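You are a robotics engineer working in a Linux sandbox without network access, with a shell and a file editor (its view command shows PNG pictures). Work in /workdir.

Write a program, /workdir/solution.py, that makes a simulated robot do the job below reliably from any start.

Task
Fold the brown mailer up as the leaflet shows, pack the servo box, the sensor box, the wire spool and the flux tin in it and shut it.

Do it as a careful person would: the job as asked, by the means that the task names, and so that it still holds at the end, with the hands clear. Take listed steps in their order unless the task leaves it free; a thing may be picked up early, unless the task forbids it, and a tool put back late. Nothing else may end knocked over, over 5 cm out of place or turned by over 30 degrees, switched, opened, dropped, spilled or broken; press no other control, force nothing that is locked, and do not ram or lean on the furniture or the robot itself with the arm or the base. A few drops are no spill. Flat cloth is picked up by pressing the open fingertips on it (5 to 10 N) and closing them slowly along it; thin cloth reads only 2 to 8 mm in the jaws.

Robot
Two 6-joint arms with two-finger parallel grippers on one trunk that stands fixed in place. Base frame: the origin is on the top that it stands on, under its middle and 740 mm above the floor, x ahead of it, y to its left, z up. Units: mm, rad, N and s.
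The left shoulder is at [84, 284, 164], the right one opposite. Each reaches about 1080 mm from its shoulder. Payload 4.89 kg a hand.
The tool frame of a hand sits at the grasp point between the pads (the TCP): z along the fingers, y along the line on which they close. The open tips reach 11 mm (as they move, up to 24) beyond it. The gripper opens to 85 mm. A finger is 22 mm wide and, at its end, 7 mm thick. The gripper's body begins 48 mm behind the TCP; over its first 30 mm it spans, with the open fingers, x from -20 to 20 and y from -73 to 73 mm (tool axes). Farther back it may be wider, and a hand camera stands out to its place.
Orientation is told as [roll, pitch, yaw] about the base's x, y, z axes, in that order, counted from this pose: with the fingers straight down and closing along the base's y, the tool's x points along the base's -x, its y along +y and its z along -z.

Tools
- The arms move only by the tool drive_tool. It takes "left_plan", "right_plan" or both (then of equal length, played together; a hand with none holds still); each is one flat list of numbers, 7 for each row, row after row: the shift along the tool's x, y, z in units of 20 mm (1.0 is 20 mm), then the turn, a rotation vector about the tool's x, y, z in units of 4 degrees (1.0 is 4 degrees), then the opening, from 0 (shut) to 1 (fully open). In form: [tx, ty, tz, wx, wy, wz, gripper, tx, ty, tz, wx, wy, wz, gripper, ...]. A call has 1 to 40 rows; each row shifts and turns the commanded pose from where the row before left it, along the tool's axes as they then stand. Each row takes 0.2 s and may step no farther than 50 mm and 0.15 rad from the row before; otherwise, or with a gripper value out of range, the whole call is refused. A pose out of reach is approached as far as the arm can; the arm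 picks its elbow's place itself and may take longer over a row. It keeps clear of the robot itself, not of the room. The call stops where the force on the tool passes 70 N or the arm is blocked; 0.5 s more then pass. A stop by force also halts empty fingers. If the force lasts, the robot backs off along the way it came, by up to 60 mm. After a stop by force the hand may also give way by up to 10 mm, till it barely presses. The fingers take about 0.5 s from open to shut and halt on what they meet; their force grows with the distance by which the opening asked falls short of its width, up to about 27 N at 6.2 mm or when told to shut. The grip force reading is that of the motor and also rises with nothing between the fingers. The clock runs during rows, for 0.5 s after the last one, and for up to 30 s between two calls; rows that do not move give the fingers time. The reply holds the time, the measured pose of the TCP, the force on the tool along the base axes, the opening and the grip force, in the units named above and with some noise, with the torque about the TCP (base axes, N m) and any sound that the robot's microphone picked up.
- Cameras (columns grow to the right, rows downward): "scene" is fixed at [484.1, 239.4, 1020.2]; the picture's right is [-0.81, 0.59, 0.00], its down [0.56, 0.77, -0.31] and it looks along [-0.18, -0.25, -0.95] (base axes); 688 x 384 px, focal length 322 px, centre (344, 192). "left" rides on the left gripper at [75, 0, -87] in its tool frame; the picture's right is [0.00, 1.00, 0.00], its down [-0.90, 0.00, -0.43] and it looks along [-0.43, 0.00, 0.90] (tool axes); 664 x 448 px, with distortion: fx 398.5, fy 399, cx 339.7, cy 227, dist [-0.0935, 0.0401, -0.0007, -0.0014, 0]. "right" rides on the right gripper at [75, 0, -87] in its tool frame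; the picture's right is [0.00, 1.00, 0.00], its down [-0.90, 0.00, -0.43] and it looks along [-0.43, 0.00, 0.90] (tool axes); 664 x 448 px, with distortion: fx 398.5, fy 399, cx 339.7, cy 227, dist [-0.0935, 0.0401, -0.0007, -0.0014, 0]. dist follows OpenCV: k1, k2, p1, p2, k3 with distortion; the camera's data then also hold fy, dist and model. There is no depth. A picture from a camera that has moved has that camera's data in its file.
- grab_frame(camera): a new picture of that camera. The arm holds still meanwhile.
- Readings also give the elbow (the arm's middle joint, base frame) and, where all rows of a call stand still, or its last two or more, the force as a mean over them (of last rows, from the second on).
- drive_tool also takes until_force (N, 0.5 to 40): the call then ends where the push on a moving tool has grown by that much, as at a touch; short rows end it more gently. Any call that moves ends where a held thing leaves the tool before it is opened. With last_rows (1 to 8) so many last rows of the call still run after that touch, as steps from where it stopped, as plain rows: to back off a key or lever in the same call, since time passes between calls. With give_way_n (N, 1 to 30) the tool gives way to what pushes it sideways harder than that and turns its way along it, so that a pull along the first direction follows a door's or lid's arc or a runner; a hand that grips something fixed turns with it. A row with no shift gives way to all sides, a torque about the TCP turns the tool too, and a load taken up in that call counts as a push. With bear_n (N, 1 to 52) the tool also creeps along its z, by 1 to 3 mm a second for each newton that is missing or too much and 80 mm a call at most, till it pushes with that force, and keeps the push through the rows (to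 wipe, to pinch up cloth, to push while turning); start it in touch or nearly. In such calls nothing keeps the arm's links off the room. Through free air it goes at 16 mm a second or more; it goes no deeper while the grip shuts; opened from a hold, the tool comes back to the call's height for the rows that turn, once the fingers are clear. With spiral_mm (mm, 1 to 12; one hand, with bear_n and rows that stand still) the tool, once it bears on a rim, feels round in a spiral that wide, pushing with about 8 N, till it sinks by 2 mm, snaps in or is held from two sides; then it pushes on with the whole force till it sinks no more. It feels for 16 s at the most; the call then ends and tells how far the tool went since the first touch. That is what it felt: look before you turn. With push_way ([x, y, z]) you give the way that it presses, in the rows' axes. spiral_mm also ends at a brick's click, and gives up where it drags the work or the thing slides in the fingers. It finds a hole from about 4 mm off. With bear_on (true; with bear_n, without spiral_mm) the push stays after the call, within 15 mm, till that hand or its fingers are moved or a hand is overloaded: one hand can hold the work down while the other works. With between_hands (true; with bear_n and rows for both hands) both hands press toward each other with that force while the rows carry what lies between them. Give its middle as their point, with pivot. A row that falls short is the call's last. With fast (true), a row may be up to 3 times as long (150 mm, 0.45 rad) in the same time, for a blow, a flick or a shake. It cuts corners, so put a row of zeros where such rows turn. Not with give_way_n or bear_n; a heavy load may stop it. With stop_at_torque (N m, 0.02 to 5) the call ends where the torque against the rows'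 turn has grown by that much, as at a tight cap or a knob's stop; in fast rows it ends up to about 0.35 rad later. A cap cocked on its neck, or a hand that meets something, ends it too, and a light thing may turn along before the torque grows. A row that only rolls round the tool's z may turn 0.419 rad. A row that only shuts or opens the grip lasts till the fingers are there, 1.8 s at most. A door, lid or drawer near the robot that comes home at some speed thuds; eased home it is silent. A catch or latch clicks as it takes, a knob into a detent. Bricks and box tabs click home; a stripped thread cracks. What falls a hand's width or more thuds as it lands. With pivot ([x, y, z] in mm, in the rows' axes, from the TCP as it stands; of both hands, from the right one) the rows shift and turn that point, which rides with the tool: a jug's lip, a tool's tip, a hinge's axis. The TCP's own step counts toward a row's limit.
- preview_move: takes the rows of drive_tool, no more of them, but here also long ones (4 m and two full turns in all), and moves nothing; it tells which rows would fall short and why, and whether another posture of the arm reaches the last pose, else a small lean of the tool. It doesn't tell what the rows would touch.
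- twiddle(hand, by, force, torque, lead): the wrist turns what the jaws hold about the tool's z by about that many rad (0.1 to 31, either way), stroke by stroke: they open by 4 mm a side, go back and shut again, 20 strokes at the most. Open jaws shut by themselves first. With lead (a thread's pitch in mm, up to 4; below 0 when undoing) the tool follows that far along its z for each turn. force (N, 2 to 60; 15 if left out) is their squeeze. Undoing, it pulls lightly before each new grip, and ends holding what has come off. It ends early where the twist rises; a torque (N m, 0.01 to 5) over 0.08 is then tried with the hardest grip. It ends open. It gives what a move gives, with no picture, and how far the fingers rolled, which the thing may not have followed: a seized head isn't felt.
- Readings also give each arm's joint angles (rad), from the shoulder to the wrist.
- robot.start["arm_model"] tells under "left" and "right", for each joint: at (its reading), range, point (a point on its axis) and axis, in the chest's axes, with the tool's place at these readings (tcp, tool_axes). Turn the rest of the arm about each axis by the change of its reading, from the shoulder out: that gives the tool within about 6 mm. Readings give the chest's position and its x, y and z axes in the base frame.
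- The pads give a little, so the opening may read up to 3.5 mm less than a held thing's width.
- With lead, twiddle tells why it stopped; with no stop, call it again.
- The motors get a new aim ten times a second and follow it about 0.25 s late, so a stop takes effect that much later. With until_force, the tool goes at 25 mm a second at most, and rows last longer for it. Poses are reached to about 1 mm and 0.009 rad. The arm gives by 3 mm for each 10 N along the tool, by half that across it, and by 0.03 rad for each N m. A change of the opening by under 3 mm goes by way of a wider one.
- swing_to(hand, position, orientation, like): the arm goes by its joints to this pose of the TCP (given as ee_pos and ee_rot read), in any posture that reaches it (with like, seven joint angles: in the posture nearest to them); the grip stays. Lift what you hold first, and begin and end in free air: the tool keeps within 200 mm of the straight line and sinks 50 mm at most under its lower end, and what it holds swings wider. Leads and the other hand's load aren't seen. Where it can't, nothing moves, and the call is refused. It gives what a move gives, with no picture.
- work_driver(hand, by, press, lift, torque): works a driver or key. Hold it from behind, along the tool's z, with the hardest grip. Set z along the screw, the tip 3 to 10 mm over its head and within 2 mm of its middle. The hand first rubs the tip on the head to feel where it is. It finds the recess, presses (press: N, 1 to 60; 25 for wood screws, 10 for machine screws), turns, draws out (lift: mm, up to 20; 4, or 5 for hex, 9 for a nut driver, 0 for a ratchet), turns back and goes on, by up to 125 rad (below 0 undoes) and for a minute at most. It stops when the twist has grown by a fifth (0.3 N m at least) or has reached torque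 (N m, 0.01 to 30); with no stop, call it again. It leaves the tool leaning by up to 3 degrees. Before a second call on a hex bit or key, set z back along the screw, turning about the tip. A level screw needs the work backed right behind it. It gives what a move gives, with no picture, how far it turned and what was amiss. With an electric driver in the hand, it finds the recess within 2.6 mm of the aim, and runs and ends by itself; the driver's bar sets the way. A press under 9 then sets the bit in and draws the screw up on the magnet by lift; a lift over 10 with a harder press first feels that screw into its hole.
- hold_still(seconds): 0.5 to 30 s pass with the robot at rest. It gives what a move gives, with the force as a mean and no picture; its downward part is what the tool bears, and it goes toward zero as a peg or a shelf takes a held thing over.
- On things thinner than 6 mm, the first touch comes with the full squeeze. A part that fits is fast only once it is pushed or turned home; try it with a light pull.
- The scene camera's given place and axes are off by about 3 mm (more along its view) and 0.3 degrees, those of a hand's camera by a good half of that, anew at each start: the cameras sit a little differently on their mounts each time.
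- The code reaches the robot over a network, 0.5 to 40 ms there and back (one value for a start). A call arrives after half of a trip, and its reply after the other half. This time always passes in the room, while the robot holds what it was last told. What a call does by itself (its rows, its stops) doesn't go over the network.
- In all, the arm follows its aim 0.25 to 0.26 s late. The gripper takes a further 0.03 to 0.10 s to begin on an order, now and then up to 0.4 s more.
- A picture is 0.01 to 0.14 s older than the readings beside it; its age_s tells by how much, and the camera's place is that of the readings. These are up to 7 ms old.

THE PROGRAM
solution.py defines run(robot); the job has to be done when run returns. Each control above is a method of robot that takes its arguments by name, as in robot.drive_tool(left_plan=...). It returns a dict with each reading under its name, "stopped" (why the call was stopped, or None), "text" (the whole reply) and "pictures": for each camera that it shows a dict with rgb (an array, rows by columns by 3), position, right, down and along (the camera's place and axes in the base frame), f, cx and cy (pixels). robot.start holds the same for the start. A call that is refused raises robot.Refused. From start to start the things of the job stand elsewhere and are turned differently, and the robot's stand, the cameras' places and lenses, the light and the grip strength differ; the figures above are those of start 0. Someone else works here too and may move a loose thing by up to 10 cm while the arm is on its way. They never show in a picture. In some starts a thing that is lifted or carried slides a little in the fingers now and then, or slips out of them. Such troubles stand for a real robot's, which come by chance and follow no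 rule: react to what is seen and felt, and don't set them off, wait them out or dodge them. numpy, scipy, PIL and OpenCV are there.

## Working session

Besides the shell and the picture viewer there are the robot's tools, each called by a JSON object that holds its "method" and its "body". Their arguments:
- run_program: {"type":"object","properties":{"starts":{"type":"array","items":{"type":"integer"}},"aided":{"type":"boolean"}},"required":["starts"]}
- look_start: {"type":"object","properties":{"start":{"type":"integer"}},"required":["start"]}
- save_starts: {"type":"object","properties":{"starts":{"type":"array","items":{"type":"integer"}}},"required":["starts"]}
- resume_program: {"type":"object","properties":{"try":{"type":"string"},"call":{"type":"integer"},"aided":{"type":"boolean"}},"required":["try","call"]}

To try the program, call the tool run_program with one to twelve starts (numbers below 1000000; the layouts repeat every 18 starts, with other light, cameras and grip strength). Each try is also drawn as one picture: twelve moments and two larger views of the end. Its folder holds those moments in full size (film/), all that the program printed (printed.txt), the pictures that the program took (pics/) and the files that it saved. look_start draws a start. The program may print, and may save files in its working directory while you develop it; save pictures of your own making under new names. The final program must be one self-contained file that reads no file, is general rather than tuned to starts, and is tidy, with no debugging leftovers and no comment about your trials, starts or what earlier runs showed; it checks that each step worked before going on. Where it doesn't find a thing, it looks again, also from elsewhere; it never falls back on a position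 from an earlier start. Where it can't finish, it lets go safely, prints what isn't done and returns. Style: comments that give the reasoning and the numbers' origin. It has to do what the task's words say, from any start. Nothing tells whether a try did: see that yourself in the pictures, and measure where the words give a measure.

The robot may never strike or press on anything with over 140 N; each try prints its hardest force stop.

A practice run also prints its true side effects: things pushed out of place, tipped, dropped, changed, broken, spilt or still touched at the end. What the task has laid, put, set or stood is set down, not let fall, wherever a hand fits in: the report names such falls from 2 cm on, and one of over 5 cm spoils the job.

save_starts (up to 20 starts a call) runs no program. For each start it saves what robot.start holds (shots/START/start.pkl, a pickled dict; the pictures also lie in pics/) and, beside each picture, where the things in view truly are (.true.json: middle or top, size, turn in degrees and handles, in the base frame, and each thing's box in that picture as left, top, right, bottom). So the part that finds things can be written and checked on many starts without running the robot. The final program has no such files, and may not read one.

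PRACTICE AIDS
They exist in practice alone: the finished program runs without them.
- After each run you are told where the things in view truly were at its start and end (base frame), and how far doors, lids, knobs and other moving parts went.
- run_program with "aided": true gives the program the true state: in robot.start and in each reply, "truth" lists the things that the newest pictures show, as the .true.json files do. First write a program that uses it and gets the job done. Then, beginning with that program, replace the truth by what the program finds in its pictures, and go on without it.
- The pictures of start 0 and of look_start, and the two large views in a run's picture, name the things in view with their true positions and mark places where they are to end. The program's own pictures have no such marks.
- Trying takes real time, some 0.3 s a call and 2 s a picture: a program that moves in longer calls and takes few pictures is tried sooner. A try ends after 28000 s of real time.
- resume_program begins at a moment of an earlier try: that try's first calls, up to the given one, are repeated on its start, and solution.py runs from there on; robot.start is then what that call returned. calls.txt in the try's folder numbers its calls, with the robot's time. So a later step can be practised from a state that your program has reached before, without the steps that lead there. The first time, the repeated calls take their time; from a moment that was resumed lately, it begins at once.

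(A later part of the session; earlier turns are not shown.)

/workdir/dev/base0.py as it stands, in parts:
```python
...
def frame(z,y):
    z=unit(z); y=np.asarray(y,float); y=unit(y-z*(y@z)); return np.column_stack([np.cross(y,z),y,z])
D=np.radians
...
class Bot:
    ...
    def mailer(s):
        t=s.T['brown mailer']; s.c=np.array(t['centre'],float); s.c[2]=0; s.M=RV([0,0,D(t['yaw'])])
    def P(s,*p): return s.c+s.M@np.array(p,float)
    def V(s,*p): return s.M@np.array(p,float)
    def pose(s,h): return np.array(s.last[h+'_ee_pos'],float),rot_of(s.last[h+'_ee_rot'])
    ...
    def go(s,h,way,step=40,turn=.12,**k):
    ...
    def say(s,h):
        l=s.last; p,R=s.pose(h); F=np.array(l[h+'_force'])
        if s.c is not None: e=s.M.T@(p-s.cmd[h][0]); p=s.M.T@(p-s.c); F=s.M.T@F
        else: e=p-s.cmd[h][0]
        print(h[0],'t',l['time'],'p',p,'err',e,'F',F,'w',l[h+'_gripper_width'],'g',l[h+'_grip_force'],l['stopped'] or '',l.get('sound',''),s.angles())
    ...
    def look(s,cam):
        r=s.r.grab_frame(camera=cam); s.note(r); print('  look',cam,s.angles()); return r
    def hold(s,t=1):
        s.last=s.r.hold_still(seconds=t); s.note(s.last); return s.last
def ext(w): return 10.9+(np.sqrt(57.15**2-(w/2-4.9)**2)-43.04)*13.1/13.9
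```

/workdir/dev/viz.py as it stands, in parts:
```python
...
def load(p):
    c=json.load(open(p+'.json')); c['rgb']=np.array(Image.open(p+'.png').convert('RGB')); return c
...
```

```bash
cd /workdir; head -16 runs/013_start2/printed.txt | cut -c1-260
```

```text
r t 2.0 p [  1.1  -0.8 300.9] err [ 1.1 -0.8  0.9] F [-0.2 -0.2  0.3] w 85.1 g 0.1   m[0. 0. 2.] y96 t0
  look right m[0. 0. 2.] y96 t0
r t 4.1 p [ 1.2 -0.  29.9] err [ 1.2 -0.   4.9] F [0.4 1.  0.2] w 85.1 g 0.0   m[0. 0. 2.] y96 t0
r t 5.9 p [ 0.1 -0.9 13.6] err [ 0.1 -0.9  2.6] F [-0.5  1.6  6.2] w 85.1 g 0.3   m[0. 0. 2.] y96 t0
r t 9.6 p [-0.  28.5 13.7] err [-0.  -1.5  2.7] F [-0.1 -2.5  5.9] w 85.3 g 1.4   m[ 0.3 22.1  2. ] y96 t0
r t 13.3 p [ 0.8  0.7 13.3] err [0.8 0.7 2.3] F [-0.9  3.3  6.9] w 85.6 g 1.2   m[ 2.  -0.2  2. ] y96 t0
r t 14.5 p [ 0.9  0.7 13.2] err [0.9 0.7 2.2] F [-0.5  4.   7.8] w 85.6 g 1.1   m[ 2.  -0.2  2. ] y96 t0
r t 15.4 p [ 1.1 27.6 13.7] err [ 1.1 -2.4  2.7] F [-0.4 -2.1  6.6] w 85.7 g 1.0   m[ 1.9 17.9  2. ] y96 t0
r t 16.3 p [-0.3  0.1 13.6] err [-0.3  0.1  2.6] F [-0.8  1.5  5.8] w 85.2 g 0.3   m[ 2.1 10.8  2. ] y96 t0
r t 17.5 p [-0.2  0.1 13.1] err [-0.2  0.1  6.1] F [-1.4  6.1 22.7] w 85.5 g 0.8   m[ 2.1 10.8  2. ] y96 t0
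r t 21.2 p [-0.6 27.7 11.8] err [-0.6 -2.3  4.8] F [ 1.3 -4.5  4. ] w 88.1 g 3.0   m[ 1.7 35.   1. ] y96 t0
r t 24.9 p [-0.5  0.8 10.7] err [-0.5  0.8  3.7] F [-1.3  4.8 13.7] w 88.1 g 2.4   FW=0 m[2.  9.8 2. ] y96 t0
r t 26.1 p [-0.5  0.7 10.7] err [-0.5  0.7  3.7] F [-2.   4.9 13. ] w 88.1 g 1.9   FW=0 m[2.  9.8 2. ] y96 t0
r t 27.0 p [ 0.  29.7 11. ] err [ 0.  -0.3  4. ] F [ 0.2 -4.   8.4] w 88.1 g 2.0   FW=0 m[ 2.4 31.9  2. ] y95 t0
r t 28.0 p [ 1.  20.8 11.8] err [0. 0. 0.] F [-0.   1.6  4.5] w 87.5 g 1.0 stopped in row 2 (right hand): the force on the tool passed its limit at 70 N (the readings are from after the stop); the commanded pose is now the measured one  FW=0 m[ 2.8 26.9  2. ] 
r t 29.1 p [  2.    0.8 100.4] err [2.  0.8 0.4] F [0.  1.4 0.1] w 85.4 g 0.1   FW=0 m[ 2.8 26.9  2. ] y95 t0
```

```bash
cd /workdir
cat >> dev/base0.py <<'E'
def corner(R,n):
    C=np.array([[sx*11,sy*4.7,23.8] for sx in(-1,1) for sy in(-1,1)])@R.T
    s=C@n-C[:,2]*1.0; return C[s>s.max()-.5].mean(0)
def holddown(b,h,p,R,n=30):
    t=p-ext(85)*R[:,2]
    b.go(h,[(t-R[:,2]*120,R,1)]); b.go(h,[(t+[0,0,16],R,1)]*2)
    b.go(h,[(t-[0,0,8],R,1)],step=2,until_force=4)
    b.go(h,[b.cmd[h]]*6,bear_n=n,bear_on=True)
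def edgelift(b,h,H,out,r,R,end,pre=4.5):
    up=np.array([0,0,1.]); c=corner(R,-out)
    def at(s,w): return (H+out*s+up*w-c,R,0)
    b.go(h,[at(r+8,60)]); b.go(h,[at(r+8,8)]*2,step=20)
    b.go(h,[at(r+8,-4)],step=1.5,until_force=3)
    w0=(b.pose(h)[0]+c)[2]+.3; w0=max(w0,-1)
    b.go(h,[at(r+8,w0)]); b.go(h,[at(r-8,w0)],step=1.5,until_force=4)
    s0=(b.pose(h)[0]+c-H)@out-r; print('w0',w0,'s0',s0)
    b.go(h,[at(s0+r-pre,w0)]*3)
    way=[at(s0+(r-pre)*np.cos(a)-(w0-1.5)*np.sin(a)*0,w0+(r-pre)*np.sin(a)) for a in D(np.arange(3,end+1,3))]
    b.go(h,way)
    a=D(end); b.go(h,[at(s0+(r+8)*np.cos(a)+4,(r+3)*np.sin(a))]*3)
    return lambda s,w: at(s+s0,w)
E
cat > dev/e10.py <<'E'
def run(robot):
    b=Bot(robot); b.mailer(); P,V=b.P,b.V
    Rr=frame(V(.2,0,-1),V(1,0,0))
    b.go('right',[(P(-100,-120,200),Rr,0)]); b.look('right')
    holddown(b,'left',P(40,20,3),frame(V(-.3,-.3,-1),V(1,-1,0)))
    b.look('scene'); b.mailer()
    at=edgelift(b,'right',P(-45,-56.4,0),V(0,-1,0),58.3,Rr,51)
    b.look('right')
    b.go('right',[at(62,30),at(60,12),at(48,20)],step=10)
    for end in (75,90,105,120):
        way=[at(58*np.cos(a)+2*np.sin(a),58*np.sin(a)-12) if a<D(90) else at(46*np.cos(a)+1.5,46*np.sin(a)) for a in D(np.arange(45,end+1,5))]
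        b.go('right',way+way[-1:]*4); print(b.M.T@b.last['right_mean force'])
        b.go('right',[at(45,30)]*3,step=5)
        b.hold(3); b.say('right')
    b.look('scene')
E
cat dev/base0.py dev/e10.py > solution.py
```

```text
(no output)
```

{"method": "run_program", "body": {"starts": [9], "aided": true}}

```text
start 9: the program ran to its end; ended at 8 s after 6 calls; force stops 0; side effects: none; picture: runs/014_start9/film.png
truly, at the start (base frame, mm): brown mailer middle [252.0, -144.0, 2.0], turned 57.0 degrees; servo box middle [146.0, 192.0, 17.0], turned 101.0 degrees; brown mailer inside top [249.0, -142.0, 3.0], turned 57.0 degrees; wire spool middle [135.0, 281.0, 17.0], turned 97.0 degrees; flux tin middle [32.0, 177.0, 17.0], turned 117.0 degrees; brown mailer right inner wall middle [353.0, 13.0, 2.0], turned to 0.0 degrees (shut 90.0, open 0.0); brown mailer right wall top middle [336.0, -14.0, 2.0], turned to 0.0 degrees (shut 90.0, open 0.0); brown mailer right front ear middle [385.0, -93.0, 2.0], turned to -0.0 degrees (shut 90.0, open 0.0); brown mailer right outer wall middle [319.0, -41.0, 2.0], turned to -0.0 degrees (shut 90.0, open 0.0); brown mailer right back ear middle [244.0, -2.0, 2.0], turned to 0.0 degrees (shut 90.0, open 0.0); brown mailer front wall middle [324.0, -190.0, 2.0], turned to 0.0 degrees (shut 90.0, open 0.0); brown mailer right lid wing middle [165.0, 35.0, 2.0], turned to 0.0 degrees (shut 90.0, open 0.0); brown mailer back wall middle [180.0, -97.0, 2.0], turned to -0.0 degrees (shut 90.0, open 0.0); packing board middle [81.0, 229.0, 4.0], turned 97.0 degrees; brown mailer lid middle [110.0, -52.0, 2.0], turned to -0.0 degrees (shut 90.0, open 0.0); brown mailer left front ear middle [261.0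, -286.0, 2.0], turned to -0.0 degrees (shut 90.0, open 0.0)
truly, at the end (base frame, mm): brown mailer middle [252.0, -144.0, 2.0], turned 57.0 degrees; brown mailer inside top [249.0, -142.0, 3.0], turned 57.0 degrees; wire spool middle [135.0, 281.0, 17.0], turned 97.0 degrees; brown mailer left front ear middle [261.0, -286.0, 2.0], turned to -0.0 degrees (shut 90.0, open 0.0); brown mailer front wall middle [324.0, -190.0, 2.0], turned to 0.0 degrees (shut 90.0, open 0.0); brown mailer left outer wall middle [186.0, -247.0, 2.0], turned to -0.0 degrees (shut 90.0, open 0.0); brown mailer left wall top middle [169.0, -274.0, 2.0], turned to 0.0 degrees (shut 90.0, open 0.0); brown mailer right inner wall middle [353.0, 13.0, 2.0], turned to 0.0 degrees (shut 90.0, open 0.0); brown mailer right back ear middle [244.0, -2.0, 2.0], turned to 0.0 degrees (shut 90.0, open 0.0); brown mailer left inner wall middle [151.0, -301.0, 2.0], turned to 0.0 degrees (shut 90.0, open 0.0); brown mailer right lid wing middle [165.0, 35.0, 2.0], turned to 0.0 degrees (shut 90.0, open 0.0); brown mailer right wall top middle [336.0, -14.0, 2.0], turned to 0.0 degrees (shut 90.0, open 0.0); brown mailer right outer wall middle [319.0, -41.0, 2.0], turned to -0.0 degrees (shut 90.0, open 0.0); packing board middle [81.0, 229.0, 4.0], turned 97.0 degrees; brown mailer left back ear middle [120.0, -195.0, 2.0], turned to 0.0 degrees (shut 90.0, open 0.0); brown mailer right front ear middle [385.0, -93.0, 2.0], turned to -0.0 degrees (shut 90.0, open 0.0)
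truly, parts that move: brown mailer right inner wall turns from 90 (shut) to 0 (open) degrees: 0 at the start, 0 to 0 on the way, 0 at the end; brown mailer right wall top turns from 90 (shut) to 0 (open) degrees: 0 at the start, 0 to 0 on the way, 0 at the end; brown mailer right front ear turns from 90 (shut) to 0 (open) degrees: -0 at the start, -0 to -0 on the way, -0 at the end; brown mailer right outer wall turns from 90 (shut) to 0 (open) degrees: -0 at the start, -0 to -0 on the way, -0 at the end; brown mailer right back ear turns from 90 (shut) to 0 (open) degrees: 0 at the start, 0 to 0 on the way, 0 at the end; brown mailer front wall turns from 90 (shut) to 0 (open) degrees: 0 at the start, 0 to 0 on the way, 0 at the end; brown mailer right lid wing turns from 90 (shut) to 0 (open) degrees: 0 at the start, 0 to 0 on the way, 0 at the end; brown mailer back wall turns from 90 (shut) to 0 (open) degrees: -0 at the start, -0 to -0 on the way, -0 at the end
r t 2.6 p [ -99.9 -120.1  199.6] err [ 0.1 -0.1 -0.4] F [-0.3 -0.2 -0.2] w 0.0 g 19.3   m[0. 0. 2.] y57 t0
  look right m[0. 0. 2.] y57 t0
l t 4.6 p [266.7 146.7 229.2] err [0. 0. 0.] F [0.3 0.9 0.4] w 85.1 g 0.1 stopped in row 8 (left hand): the arm was blocked; the commanded pose is now the measured one  m[0. 0. 2.] y57 t0
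l t 5.4 p [266.2 145.1 227.5] err [0. 0. 0.] F [-0.4  0.2  0.4] w 85.1 g 0.2 stopped in row 2 (left hand): the arm was blocked (forearm on something outside); the commanded pose is now the measured one  m[0. 0. 2.] y57 t0
l t 6.4 p [266.8 144.4 226.3] err [0. 0. 0.] F [-0.   0.8  0.5] w 85.1 g 0.1 stopped in row 3 (left hand): the arm was blocked (forearm on something outside); the commanded pose is now the measured one  m[0. 0. 2.] y57 t0
SHORT time: 8.1
left_ee_pos: [280.9, 152.3, 190.7]
left_ee_rot: [-0.061, -0.199, -0.662]
left_force: [0.0, 0.4, 0.1]
left_mean force: [0.48, -0.03, -0.12]
left_still pressing with: 30
left_torque: [-0.01, 0.0, 0.03]
left_gripper_width: 85.1
left_grip_force: 0.0
left_joint angles: [0.4, -0.501, 0.0, 2.402,
```

```bash
cd /workdir; ls; ls dev runs; cat dev/base0.py; cat dev/kin.py; cat dev/e10.py; cat dev/viz.py
```

```text
dev
geo.py
pics
runs
shots
solution.py
start0
tab.py
tri.py
dev:
base0.py
e1.py
e10.py
e2.py
e3.py
e4.py
e5.py
e6.py
e7.py
e8.py
e9.py
kin.py
v1.py
v2.py
viz.py

runs:
002_start2
003_start2
004_start2
005_start2
006_start2
008_start7
009_start2
010_start9
011_start9
012_start3
013_start2
014_start9
import numpy as np, json, pickle, time
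from scipy.spatial.transform import Rotation as Rot
np.set_printoptions(precision=1,suppress=True,linewidth=200)
R0=np.diag([-1.,1.,-1.])
def rot_of(rpy): return Rot.from_euler('xyz',rpy).as_matrix()@R0
def rpy_of(R): return Rot.from_matrix(R@R0.T).as_euler('xyz')
def RV(v): return Rot.from_rotvec(v).as_matrix()
def unit(v): v=np.asarray(v,float); return v/np.linalg.norm(v)
def frame(z,y):
    z=unit(z); y=np.asarray(y,float); y=unit(y-z*(y@z)); return np.column_stack([np.cross(y,z),y,z])
D=np.radians
HANDS=('left','right')
class Bot:
    def __init__(s,robot):
        s.r=robot; s.last=robot.start; s.grip={h:min(1,s.last[h+'_gripper_width']/85) for h in HANDS}
        s.cmd={h:s.pose(h) for h in HANDS}; s.T={}; s.note(robot.start); s.c=None; s.verbose=True
    def note(s,l):
        s.seen=set()
        for t in l.get('truth',[]): s.T[t['name']]=t; s.seen.add(t['name'])
    def mailer(s):
        t=s.T['brown mailer']; s.c=np.array(t['centre'],float); s.c[2]=0; s.M=RV([0,0,D(t['yaw'])])
    def P(s,*p): return s.c+s.M@np.array(p,float)
    def V(s,*p): return s.M@np.array(p,float)
    def pose(s,h): return np.array(s.last[h+'_ee_pos'],float),rot_of(s.last[h+'_ee_rot'])
    def rows(s,h,way,step=40,turn=.12):
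        p,R=s.cmd[h]; out=[]; g=s.grip[h]
        for w in way:
            q,Q=np.array(w[0],float),w[1]
            if len(w)>2 and w[2] is not None: g=w[2]
            rv=Rot.from_matrix(R.T@Q).as_rotvec()
            n=int(max(1,np.ceil(np.linalg.norm(q-p)/step),np.ceil(np.linalg.norm(rv)/turn)))
            d=(q-p)/n
            for i in range(n):
                out.append(list(R.T@d/20)+list(np.degrees(rv/n)/4)+[g]); R=R@RV(rv/n)
            p=q
        s.grip[h]=g; s.cmd[h]=(p,R)
        return out
    def go(s,h,way,step=40,turn=.12,**k):
        rows=s.rows(h,way,step,turn)
        for i in range(0,len(rows),40):
            s.last=s.r.drive_tool(**{h+'_plan':[float(x) for r in rows[i:i+40] for x in r]},**k)
            if s.last['stopped']: break
        l=s.last; s.note(l)
        if l['stopped']: s.cmd[h]=s.pose(h)
        elif np.linalg.norm(s.pose(h)[0]-s.cmd[h][0])>14: print('SHORT',l['text'][:300]); raise SystemExit
        if s.verbose: s.say(h)
        return l
    def say(s,h):
        l=s.last; p,R=s.pose(h); F=np.array(l[h+'_force'])
        if s.c is not None: e=s.M.T@(p-s.cmd[h][0]); p=s.M.T@(p-s.c); F=s.M.T@F
        else: e=p-s.cmd[h][0]
        print(h[0],'t',l['time'],'p',p,'err',e,'F',F,'w',l[h+'_gripper_width'],'g',l[h+'_grip_force'],l['stopped'] or '',l.get('sound',''),s.angles())
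    def angles(s):
        out=[]
        for n,t in s.T.items():
            if 'now' in t and abs(t['now'])>.5: out.append(''.join(w[0] for w in n.split()[2:]).upper()+('' if n in s.seen else '?')+'=%d'%t['now'])
        m=s.T.get('brown mailer')
        if m and s.c is not None: out.append('m%s y%d t%d'%(s.M.T@(np.array(m['centre'])-s.c),m['yaw'],m['tilt']))
        return ' '.join(out)
    def look(s,cam):
        r=s.r.grab_frame(camera=cam); s.note(r); print('  look',cam,s.angles()); return r
    def hold(s,t=1):
        s.last=s.r.hold_still(seconds=t); s.note(s.last); return s.last
def ext(w): return 10.9+(np.sqrt(57.15**2-(w/2-4.9)**2)-43.04)*13.1/13.9
def corner(R,n):
    C=np.array([[sx*11,sy*4.7,23.8] for sx in(-1,1) for sy in(-1,1)])@R.T
    s=C@n-C[:,2]*1.0; return C[s>s.max()-.5].mean(0)
def holddown(b,h,p,R,n=30):
    t=p-ext(85)*R[:,2]
    b.go(h,[(t-R[:,2]*120,R,1)]); b.go(h,[(t+[0,0,16],R,1)]*2)
    b.go(h,[(t-[0,0,8],R,1)],step=2,until_force=4)
    b.go(h,[b.cmd[h]]*6,bear_n=n,bear_on=True)
def edgelift(b,h,H,out,r,R,end,pre=4.5):
    up=np.array([0,0,1.]); c=corner(R,-out)
    def at(s,w): return (H+out*s+up*w-c,R,0)
    b.go(h,[at(r+8,60)]); b.go(h,[at(r+8,8)]*2,step=20)
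    b.go(h,[at(r+8,-4)],step=1.5,until_force=3)
    w0=(b.pose(h)[0]+c)[2]+.3; w0=max(w0,-1)
    b.go(h,[at(r+8,w0)]); b.go(h,[at(r-8,w0)],step=1.5,until_force=4)
    s0=(b.pose(h)[0]+c-H)@out-r; print('w0',w0,'s0',s0)
    b.go(h,[at(s0+r-pre,w0)]*3)
    way=[at(s0+(r-pre)*np.cos(a)-(w0-1.5)*np.sin(a)*0,w0+(r-pre)*np.sin(a)) for a in D(np.arange(3,end+1,3))]
    b.go(h,way)
    a=D(end); b.go(h,[at(s0+(r+8)*np.cos(a)+4,(r+3)*np.sin(a))]*3)
    return lambda s,w: at(s+s0,w)
import numpy as np
EZ=np.array([0,0,1.])
LIM=np.array([[-2.967,2.967],[-1.658,1.954],[0.035,2.862],[-1.151,4.764],[-2.967,2.967],[-3.054,3.054]])
MIR=np.array([1.,-1,1])
def ik(h,p,R):
    """p (N,3), R (N,3,3) -> q (N,6), ok, capsules (N,K,2,3)"""
    p=np.atleast_2d(p); R=np.asarray(R).reshape(-1,3,3)
    x,z=R[:,:,0],R[:,:,2]; y=R[:,:,1]
    m=MIR if h=='left' else np.ones(3)
    pm,xm,zm=p*m,x*m,z*m
    base=np.array([60.,-420,164])
    W=pm-242*zm; w=W-base; rho=np.hypot(w[:,0],w[:,1]); ok=rho>140
    q1=np.arctan2(w[:,1],w[:,0])-np.arcsin(134/np.maximum(rho,140))
    er=np.stack([np.cos(q1),np.sin(q1),0*q1],1); et=np.stack([-np.sin(q1),np.cos(q1),0*q1],1)
    dot=lambda a,b:(a*b).sum(-1)
    q5=np.arccos(np.clip(dot(zm,et),-1,1))
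    psi=np.arctan2(-dot(zm,er),-zm[:,2])
    d=er*np.cos(psi)[:,None]-EZ*np.sin(psi)[:,None]
    q6=np.arctan2(dot(xm,np.cross(d,zm)),-dot(xm,d))
    P5=W-100*d; P4=P5-127*et
    a,b=dot(P4-base,er),P4[:,2]-164; L=np.hypot(a,b)
    c=(L*L-425**2-392**2)/(2*425*392); ok&=abs(c)<1
    q3=np.arccos(np.clip(c,-1,1)); q2=np.arctan2(a,b)-np.arctan2(392*np.sin(q3),425+392*np.cos(q3))
    q=np.stack([q1,q2,q3,q2+q3-psi,q5,q6],1)
    ua=er*np.sin(q2)[:,None]+EZ*np.cos(q2)[:,None]
    S=base+138*et; E=S+425*ua-131*et; fa=(P4-E)/392
    B=base+0*et
    caps=[(B-EZ*164,B-EZ*100),(B-EZ*100,B+EZ*20),(S-100*et,S+20*et),(S,S+400*ua),(E+20*et,E+140*et),(E+10*fa,E+390*fa),(P4-20*et,P4+120*et),(P5-10*d,P5+110*d),(W-20*zm,W+130*zm)]
    C=np.stack([np.stack(c,1) for c in caps],1)*m
    return q,ok,C
RAD=np.array([75,60,60,50,55,38,40,40,40.])
def run(robot):
    b=Bot(robot); b.mailer(); P,V=b.P,b.V
    Rr=frame(V(.2,0,-1),V(1,0,0))
    b.go('right',[(P(-100,-120,200),Rr,0)]); b.look('right')
    holddown(b,'left',P(40,20,3),frame(V(-.3,-.3,-1),V(1,-1,0)))
    b.look('scene'); b.mailer()
    at=edgelift(b,'right',P(-45,-56.4,0),V(0,-1,0),58.3,Rr,51)
    b.look('right')
    b.go('right',[at(62,30),at(60,12),at(48,20)],step=10)
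    for end in (75,90,105,120):
        way=[at(58*np.cos(a)+2*np.sin(a),58*np.sin(a)-12) if a<D(90) else at(46*np.cos(a)+1.5,46*np.sin(a)) for a in D(np.arange(45,end+1,5))]
        b.go('right',way+way[-1:]*4); print(b.M.T@b.last['right_mean force'])
        b.go('right',[at(45,30)]*3,step=5)
        b.hold(3); b.say('right')
    b.look('scene')
import json,numpy as np,cv2
from PIL import Image
def load(p):
    c=json.load(open(p+'.json')); c['rgb']=np.array(Image.open(p+'.png').convert('RGB')); return c
def project(c,P):
    P=np.asarray(P,float); d=P-np.array(c['position'])
    z=d@np.array(c['along']); x=d@np.array(c['right'])/z; y=d@np.array(c['down'])/z
    bad=z<1
    if 'dist' in c:
        k1,k2,p1,p2,k3=c['dist']; r=x*x+y*y; bad=bad|(r>1.6); f=1+k1*r+k2*r*r+k3*r**3
        x,y=x*f+2*p1*x*y+p2*(r+2*x*x),y*f+p1*(r+2*y*y)+2*p2*x*y
    uv=np.stack([c['cx']+c['f']*x,c['cy']+c.get('fy',c['f'])*y],-1)
    uv[bad]=-1000
    return uv
def rect(c,O,U,V,ur,vr,res):
    u=np.arange(ur[0],ur[1],res); v=np.arange(vr[1],vr[0],-res)
    P=np.array(O,float)+u[None,:,None]*np.array(U)+v[:,None,None]*np.array(V)
    uv=project(c,P).astype(np.float32)
    return cv2.remap(c['rgb'],uv[...,0]-.5,uv[...,1]-.5,cv2.INTER_CUBIC)
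def grid(im,ur,vr,res,step,col=(255,255,0)):
    im=im.copy(); o=im.copy()
    for u in np.arange(np.ceil(ur[0]/step)*step,ur[1],step):
        x=int(round((u-ur[0])/res)); cv2.line(o,(x,0),(x,im.shape[0]),col,1); cv2.putText(im,str(int(u)),(x+1,10),0,.35,col)
    for v in np.arange(np.ceil(vr[0]/step)*step,vr[1],step):
        y=int(round((vr[1]-v)/res)); cv2.line(o,(0,y),(im.shape[1],y),col,1); cv2.putText(im,str(int(v)),(0,y-1),0,.35,col)
    return cv2.addWeighted(im,.75,o,.25,0)
```

View /workdir/start0/pics/000_scene.png

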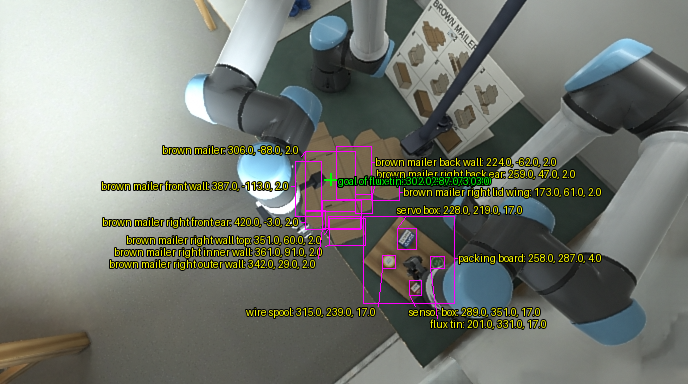

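```bash
cd /workdir; cat tab.py; python3 tab.py; ls pics start0 start0/pics shots/0 shots/0/pics; python3 - <<'E'
import pickle
s=pickle.load(open('shots/0/start.pkl','rb'))
print(s.keys())
print(s['text'][:3000])
for k,v in s['pictures'].items(): print(k,{a:(b if a!='rgb' else b.shape) for a,b in v.items()})
print(s['arm_model'])
E
```

```text
import json,pickle,glob,numpy as np
for s in [31,18,19]:
    T={}
    for c in ['scene','left','right']:
        for t in json.load(open(f'shots/{s}/pics/000_{c}.true.json'))['things']: T[t['name']]=t
    d=pickle.load(open(f'shots/{s}/start.pkl','rb'))
    print('=====',s,'L',d['left_ee_pos'],d['left_ee_rot'],'R',d['right_ee_pos'],d['right_ee_rot'], 'cam',d['pictures']['scene']['position'],d['pictures']['scene']['f'],d['pictures']['scene']['rgb'].shape, d['pictures']['left']['rgb'].shape,d['pictures']['left']['f'])
    print(d['arm_model']['left']['point'][0],d['arm_model']['right']['point'][0],d['chest position'],d['left_joint angles'],d['right_joint angles'])
    for n,t in T.items():
        if 'size' in t: print('  ',n,t.get('centre',t.get('top')),t['size'],t['yaw'])
===== 31 L [387.3, -26.6, 265.7] [0.0, 0.0, 0.0] R [196.2, -825.7, 266.0] [0.0, 0.0, 0.0] cam [-602.8  407.   952.6] 527.5 (384, 688, 3) (448, 664, 3) 398.5
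[60.0, 420.0, 0.0] [60.0, -420.0, 0.0] [0.1, 0.1, 163.9] [0.693, 0.126, 0.0, 1.646, 1.77, 1.571, 0.693] [-1.566, -0.185, 0.0, 1.946, 1.759, 1.571, -1.566]
   brown mailer [62.0, -210.0, 2.0] [186.0, 113.0, 3.0] -40.0
   servo box [382.0, -408.0, 17.0] [52.0, 36.0, 18.0] -97.0
   brown mailer inside [65.0, -207.0, 3.0] [142.0, 86.0] -40.0
   sensor box [477.0, -519.0, 17.0] [50.0, 34.0, 17.0] -107.0
   wire spool [364.0, -497.0, 17.0] [38.0, 38.0, 18.0] -101.0
   flux tin [494.0, -431.0, 17.0] [39.0, 39.0, 17.0] -81.0
   mailer leaflet [402.0, 15.0, 133.0] [420.0, 193.0, 265.0] -58.0
===== 18 L [298.5, 368.8, 253.9] [0.0, 0.0, 0.0] R [474.4, 18.9, 299.4] [0.0, -0.002, 0.0] cam [ 438.5  191.9 1043. ] 313.1 (384, 688, 3) (448, 664, 3) 398.5
[60.0, 420.0, 0.0] [60.0, -420.0, 0.0] [-0.1, 0.1, 164.2] [-0.37, -0.744, 0.0, 2.265, 1.522, 1.571, -0.372] [0.59, 0.232, 0.0, 1.431, 1.665, 1.571, 0.59]
   brown mailer [306.0, -88.0, 2.0] [186.0, 113.0, 3.0] 73.0
   servo box [228.0, 219.0, 17.0] [52.0, 36.0, 18.0] 17.0
   brown mailer inside [302.0, -87.0, 3.0] [142.0, 86.0] 73.0
   sensor box [289.0, 351.0, 17.0] [50.0, 34.0, 17.0] 7.0
   wire spool [315.0, 239.0, 17.0] [38.0, 38.0, 18.0] 13.0
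   flux tin [201.0, 331.0, 17.0] [39.0, 39.0, 17.0] 33.0
   packing board [258.0, 287.0, 4.0] [190.0, 240.0, 8.0] 13.0
===== 19 L [560.0, -37.0, 323.2] [0.0, 0.0, 0.0] R [205.2, -784.7, 291.2] [0.0, 0.0, 0.0] cam [-631.4 -286.  1228.2] 520.9 (384, 688, 3) (448, 664, 3) 398.5
[60.0, 420.0, 0.0] [60.0, -420.0, 0.0] [0.0, 0.1, 164.1] [0.541, 0.417, 0.0, 1.122, 1.539, 1.571, 0.541] [-1.541, -0.29, 0.0, 1.958, 1.669, 1.571, -1.541]
   brown mailer [32.0, -217.0, 2.0] [186.0, 113.0, 3.0] -38.0
   servo box [443.0, -481.0, 17.0] [52.0, 36.0, 18.0] 131.0
   brown mailer inside [34.0, -214.0, 3.0] [142.0, 86.0] -38.0
   sensor box [297.0, -478.0, 17.0] [50.0, 34.0, 17.0] 121.0
   wire spool [389.0, -409.0, 17.0] [38.0, 38.0, 18.0] 127.0
   flux tin [351.0, -550.0, 17.0] [39.0, 39.0, 17.0] 147.0
   mailer leaflet [367.0, 54.0, 133.0] [420.0, 193.0, 265.0] -42.0
   packing board [368.0, -481.0, 4.0] [190.0, 240.0, 8.0] 127.0
pics:
all0.png
all1.png
g.png
hall0.png
hall1.png
lay0.png
lay1.png
leaf11.png
m5.png
mast.png
o1.png
o2.png
ov.png

shots/0:
pics
start.pkl

shots/0/pics:
000_left.json
000_left.png
000_left.true.json
000_right.json
000_right.png
000_right.true.json
000_scene.json
000_scene.png
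000_scene.true.json

start0:
pics

start0/pics:
000_left.json
000_left.png
000_right.json
000_right.png
000_scene.json
000_scene.png
dict_keys(['stopped', 'text', 'time', 'left_ee_pos', 'left_ee_rot', 'left_force', 'left_torque', 'left_gripper_width', 'left_grip_force', 'left_joint angles', 'left_elbow', 'right_ee_pos', 'right_ee_rot', 'right_force', 'right_torque', 'right_gripper_width', 'right_grip_force', 'right_joint angles', 'right_elbow', 'chest position', 'chest axes', 'pictures', 'arm_model'])
time: 0.0
left_ee_pos: [337.8, 333.5, 304.7]
left_ee_rot: [0.0, 0.0, 0.0]
left_force: [-1.3, -0.6, -0.1]
left_torque: [0.01, 0.0, 0.0]
left_gripper_width: 85.1
left_grip_force: 0.0
left_joint angles: [-0.178, -0.579, 0.0, 2.082, 1.501, 1.571, -0.178]
left_elbow: [-168.9, 371.9, 521.3]
right_ee_pos: [474.1, 24.8, 290.6]
right_ee_rot: [0.0, 0.0, 0.0]
right_force: [0.6, -0.2, -0.1]
right_torque: [-0.02, 0.02, 0.03]
right_gripper_width: 85.0
right_grip_force: 0.0
right_joint angles: [0.599, 0.246, 0.0, 1.438, 1.682, 1.571, 0.599]
right_elbow: [139.5, -356.5, 578.0]
chest position: [0.0, -0.1, 164.0]
chest axes: [[1.0, -0.0002, 0.0], [0.0002, 1.0, 0.0], [0.0, 0.0, 1.0]]
scene {'position': array([ 484.1,  239.4, 1020.2]), 'right': array([-0.8058,  0.5922,  0.    ]), 'down': array([ 0.5634,  0.7667, -0.3079]), 'along': array([-0.1823, -0.2481, -0.9514]), 'f': 322.2, 'cx': 344.0, 'cy': 192.0, 'age_s': 0.016, 'rgb': (384, 688, 3)}
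right {'position': array([399.8,  24.5, 377.9]), 'right': array([-0.   ,  1.   ,  0.001]), 'down': array([ 9.027e-01, -4.000e-04,  4.302e-01]), 'along': array([ 4.302e-01,  9.000e-04, -9.027e-01]), 'f': 398.5, 'cx': 339.7, 'cy': 227.0, 'fy': 399.0, 'dist': array([-0.0935,  0.0401, -0.0007, -0.0014,  0.    ]), 'model': 'radial', 'age_s': 0.041, 'rgb': (448, 664, 3)}
left {'position': array([262.7, 333.8, 391.8]), 'right': array([3.e-04, 1.e+00, 5.e-04]), 'down': array([ 9.030e-01, -5.000e-04,  4.297e-01]), 'along': array([ 4.297e-01,  3.000e-04, -9.030e-01]), 'f': 398.5, 'cx': 339.7, 'cy': 227.0, 'fy': 399.0, 'dist': array([-0.0935,  0.0401, -0.0007, -0.0014,  0.    ]), 'model': 'radial', 'age_s': 0.026, 'rgb': (448, 664, 3)}
{'left': {'at': [-0.17733, -0.58015, 0.0, 2.08131, 1.50151, 1.5708, -0.1775], 'range': [[-2.96706, 2.96706], [-1.65806, 1.95477], [0.0, 0.0], [0.03491, 2.86234], [-1.15192, 4.76475], [-2.96706, 2.96706], [-3.05433, 3.05433]], 'point': [[60.0, 420.0, 0.0], [84.3, 284.2, 0.0], [84.3, 284.2, 0.0], [-168.1, 372.0, 355.5], [216.8, 441.0, 382.7], [239.3, 316.0, 382.7], [337.7, 333.6, 282.8]], 'axis': [[0.0, 0.0, -1.0], [-0.1764, 0.9843, 0.0], [0.0, 0.0, 0.0], [-0.1764, 0.9843, 0.0], [0.1764, -0.9843, 0.0], [0.9843, 0.1764, 0.0002], [-0.0002, 0.0, 1.0]], 'slides': [False, False, False, False, False, False, False], 'tcp': [337.7, 333.6, 140.7], 'tool_axes': [[-1.0, 0.0002, -0.0002], [0.0002, 1.0, 0.0], [0.0002, 0.0, -1.0]]}, 'right': {'at': [0.59882, 0.24522, 0.0, 1.43728, 1.68302, 1.5708, 0.599], 'range': [[-2.96706, 2.96706], [-1.65806, 1.95477], [0.0, 0.0], [0.03491, 2.86234], [-1.15192, 4.76475], [-2.96706, 2.96706], [-3.05433, 3.05433]], 'point': [[60.0, -420.0, 0.0], [-17.8, -306.0, 0.0], [-17.8, -306.0, 0.0], [141.3, -356.1, 412.3], [463.1, -136.5, 368.6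], [391.5, -31.6, 368.6], [474.1, 24.8, 268.7]], 'axis': [[0.0, 0.0, 1.0], [-0.5637, 0.826, 0.0], [0.0, 0.0, 0.0], [-0.5637, 0.826, 0.0], [0.5637, -0.826, 0.0], [-0.826, -0.5637, -0.0004], [0.0004, 0.0003, -1.0]], 'slides': [False, False, False, False, False, False, False], 'tcp': [474.2, 24.9, 126.6], 'tool_axes': [[-1.0, 0.0001, -0.0004], [0.0001, 1.0, 0.0003], [0.0004, 0.0003, -1.0]]}}
```

```bash
cd /workdir; python3 - <<'E'
import json
t=json.load(open('shots/2/pics/000_scene.true.json'))
for x in (t if isinstance(t,list) else t.get('things',t)): print(x)
E
ls /tmp/*.png | head -50
```

```text
{'name': 'brown mailer', 'centre': [323.0, -148.0, 2.0], 'size': [186.0, 113.0, 3.0], 'yaw': 96.0, 'tilt': 0, 'foot_top_z': [0.0, 3.0], 'box': [281, 154, 354, 217]}
{'name': 'servo box', 'centre': [182.0, 310.0, 17.0], 'size': [52.0, 36.0, 18.0], 'yaw': -95.0, 'tilt': 0, 'foot_top_z': [8.0, 26.0], 'box': [463, 263, 475, 272]}
{'name': 'brown mailer inside', 'top': [319.0, -149.0, 3.0], 'size': [142.0, 86.0], 'yaw': 96.0}
{'name': 'sensor box', 'centre': [282.0, 203.0, 17.0], 'size': [50.0, 34.0, 17.0], 'yaw': -105.0, 'tilt': 0, 'foot_top_z': [8.0, 25.0], 'box': [406, 249, 429, 274]}
{'name': 'wire spool', 'centre': [168.0, 221.0, 17.0], 'size': [38.0, 38.0, 18.0], 'yaw': -99.0, 'tilt': 0, 'foot_top_z': [8.0, 26.0], 'box': [445, 231, 458, 244]}
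{'name': 'flux tin', 'centre': [296.0, 292.0, 17.0], 'size': [39.0, 39.0, 17.0], 'yaw': -79.0, 'tilt': 0, 'foot_top_z': [8.0, 25.0], 'box': [432, 283, 450, 301]}
{'name': 'packing board', 'centre': [234.0, 256.0, 4.0], 'size': [190.0, 240.0, 8.0], 'yaw': -99.0, 'tilt': 0, 'foot_top_z': [0.0, 8.0], 'box': [384, 215, 480, 327]}
{'name': 'brown mailer right front ear', 'centre': [395.0, -26.0, 2.0], 'handles': [[390.0, -7.0, 2.0]], 'moves': 'turns', 'axis': [1.0, 0.1, 0.0], 'pivot': [400.0, -50.0, 2.0], 'now': -0.0, 'shut_open': [90.0, 0.0], 'box': [310, 217, 337, 238]}
{'name': 'brown mailer front wall', 'centre': [408.0, -140.0, 2.0], 'moves': 'turns', 'axis': [0.1, -1.0, 0.0], 'pivot': [379.0, -143.0, 2.0], 'now': -0.0, 'shut_open': [90.0, 0.0], 'box': [266, 178, 325, 230]}
{'name': 'brown mailer left front ear', 'centre': [418.0, -254.0, 2.0], 'handles': [[416.0, -274.0, 2.0]], 'moves': 'turns', 'axis': [-1.0, -0.1, 0.0], 'pivot': [417.0, -229.0, 2.0], 'now': -0.0, 'shut_open': [90.0, 0.0], 'box': [259, 169, 280, 189]}
{'name': 'brown mailer right outer wall', 'centre': [311.0, -26.0, 2.0], 'moves': 'turns', 'axis': [1.0, 0.1, 0.0], 'pivot': [314.0, -55.0, 2.0], 'now': -0.0, 'shut_open': [90.0, 0.0], 'box': [326, 191, 370, 230]}
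{'name': 'brown mailer right wall top', 'centre': [308.0, 6.0, 2.0], 'moves': 'turns', 'axis': [1.0, 0.1, 0.0], 'pivot': [308.0, 2.0, 2.0], 'now': 0.0, 'shut_open': [90.0, 0.0], 'box': [342, 204, 370, 231]}
{'name': 'brown mailer right inner wall', 'centre': [305.0, 38.0, 2.0], 'handles': [[303.0, 58.0, 2.0]], 'moves': 'turns', 'axis': [1.0, 0.1, 0.0], 'pivot': [307.0, 9.0, 2.0], 'now': 0.0, 'shut_open': [90.0, 0.0], 'box': [344, 205, 386, 244]}
{'name': 'brown mailer left outer wall', 'centre': [335.0, -270.0, 2.0], 'moves': 'turns', 'axis': [-1.0, -0.1, 0.0], 'pivot': [332.0, -241.0, 2.0], 'now': -0.0, 'shut_open': [90.0, 0.0], 'box': [267, 143, 308, 177]}
{'name': 'brown mailer left wall top', 'centre': [338.0, -302.0, 2.0], 'moves': 'turns', 'axis': [-1.0, -0.1, 0.0], 'pivot': [338.0, -299.0, 2.0], 'now': 0.0, 'shut_open': [90.0, 0.0], 'box': [267, 143, 294, 165]}
{'name': 'brown mailer right back ear', 'centre': [228.0, -42.0, 2.0], 'handles': [[230.0, -22.0, 2.0]], 'moves': 'turns', 'axis': [1.0, 0.1, 0.0], 'pivot': [228.0, -67.0, 2.0], 'now': 0.0, 'shut_open': [90.0, 0.0], 'box': [354, 178, 377, 200]}ls: cannot access '/tmp/*.png': No such file or directory
```

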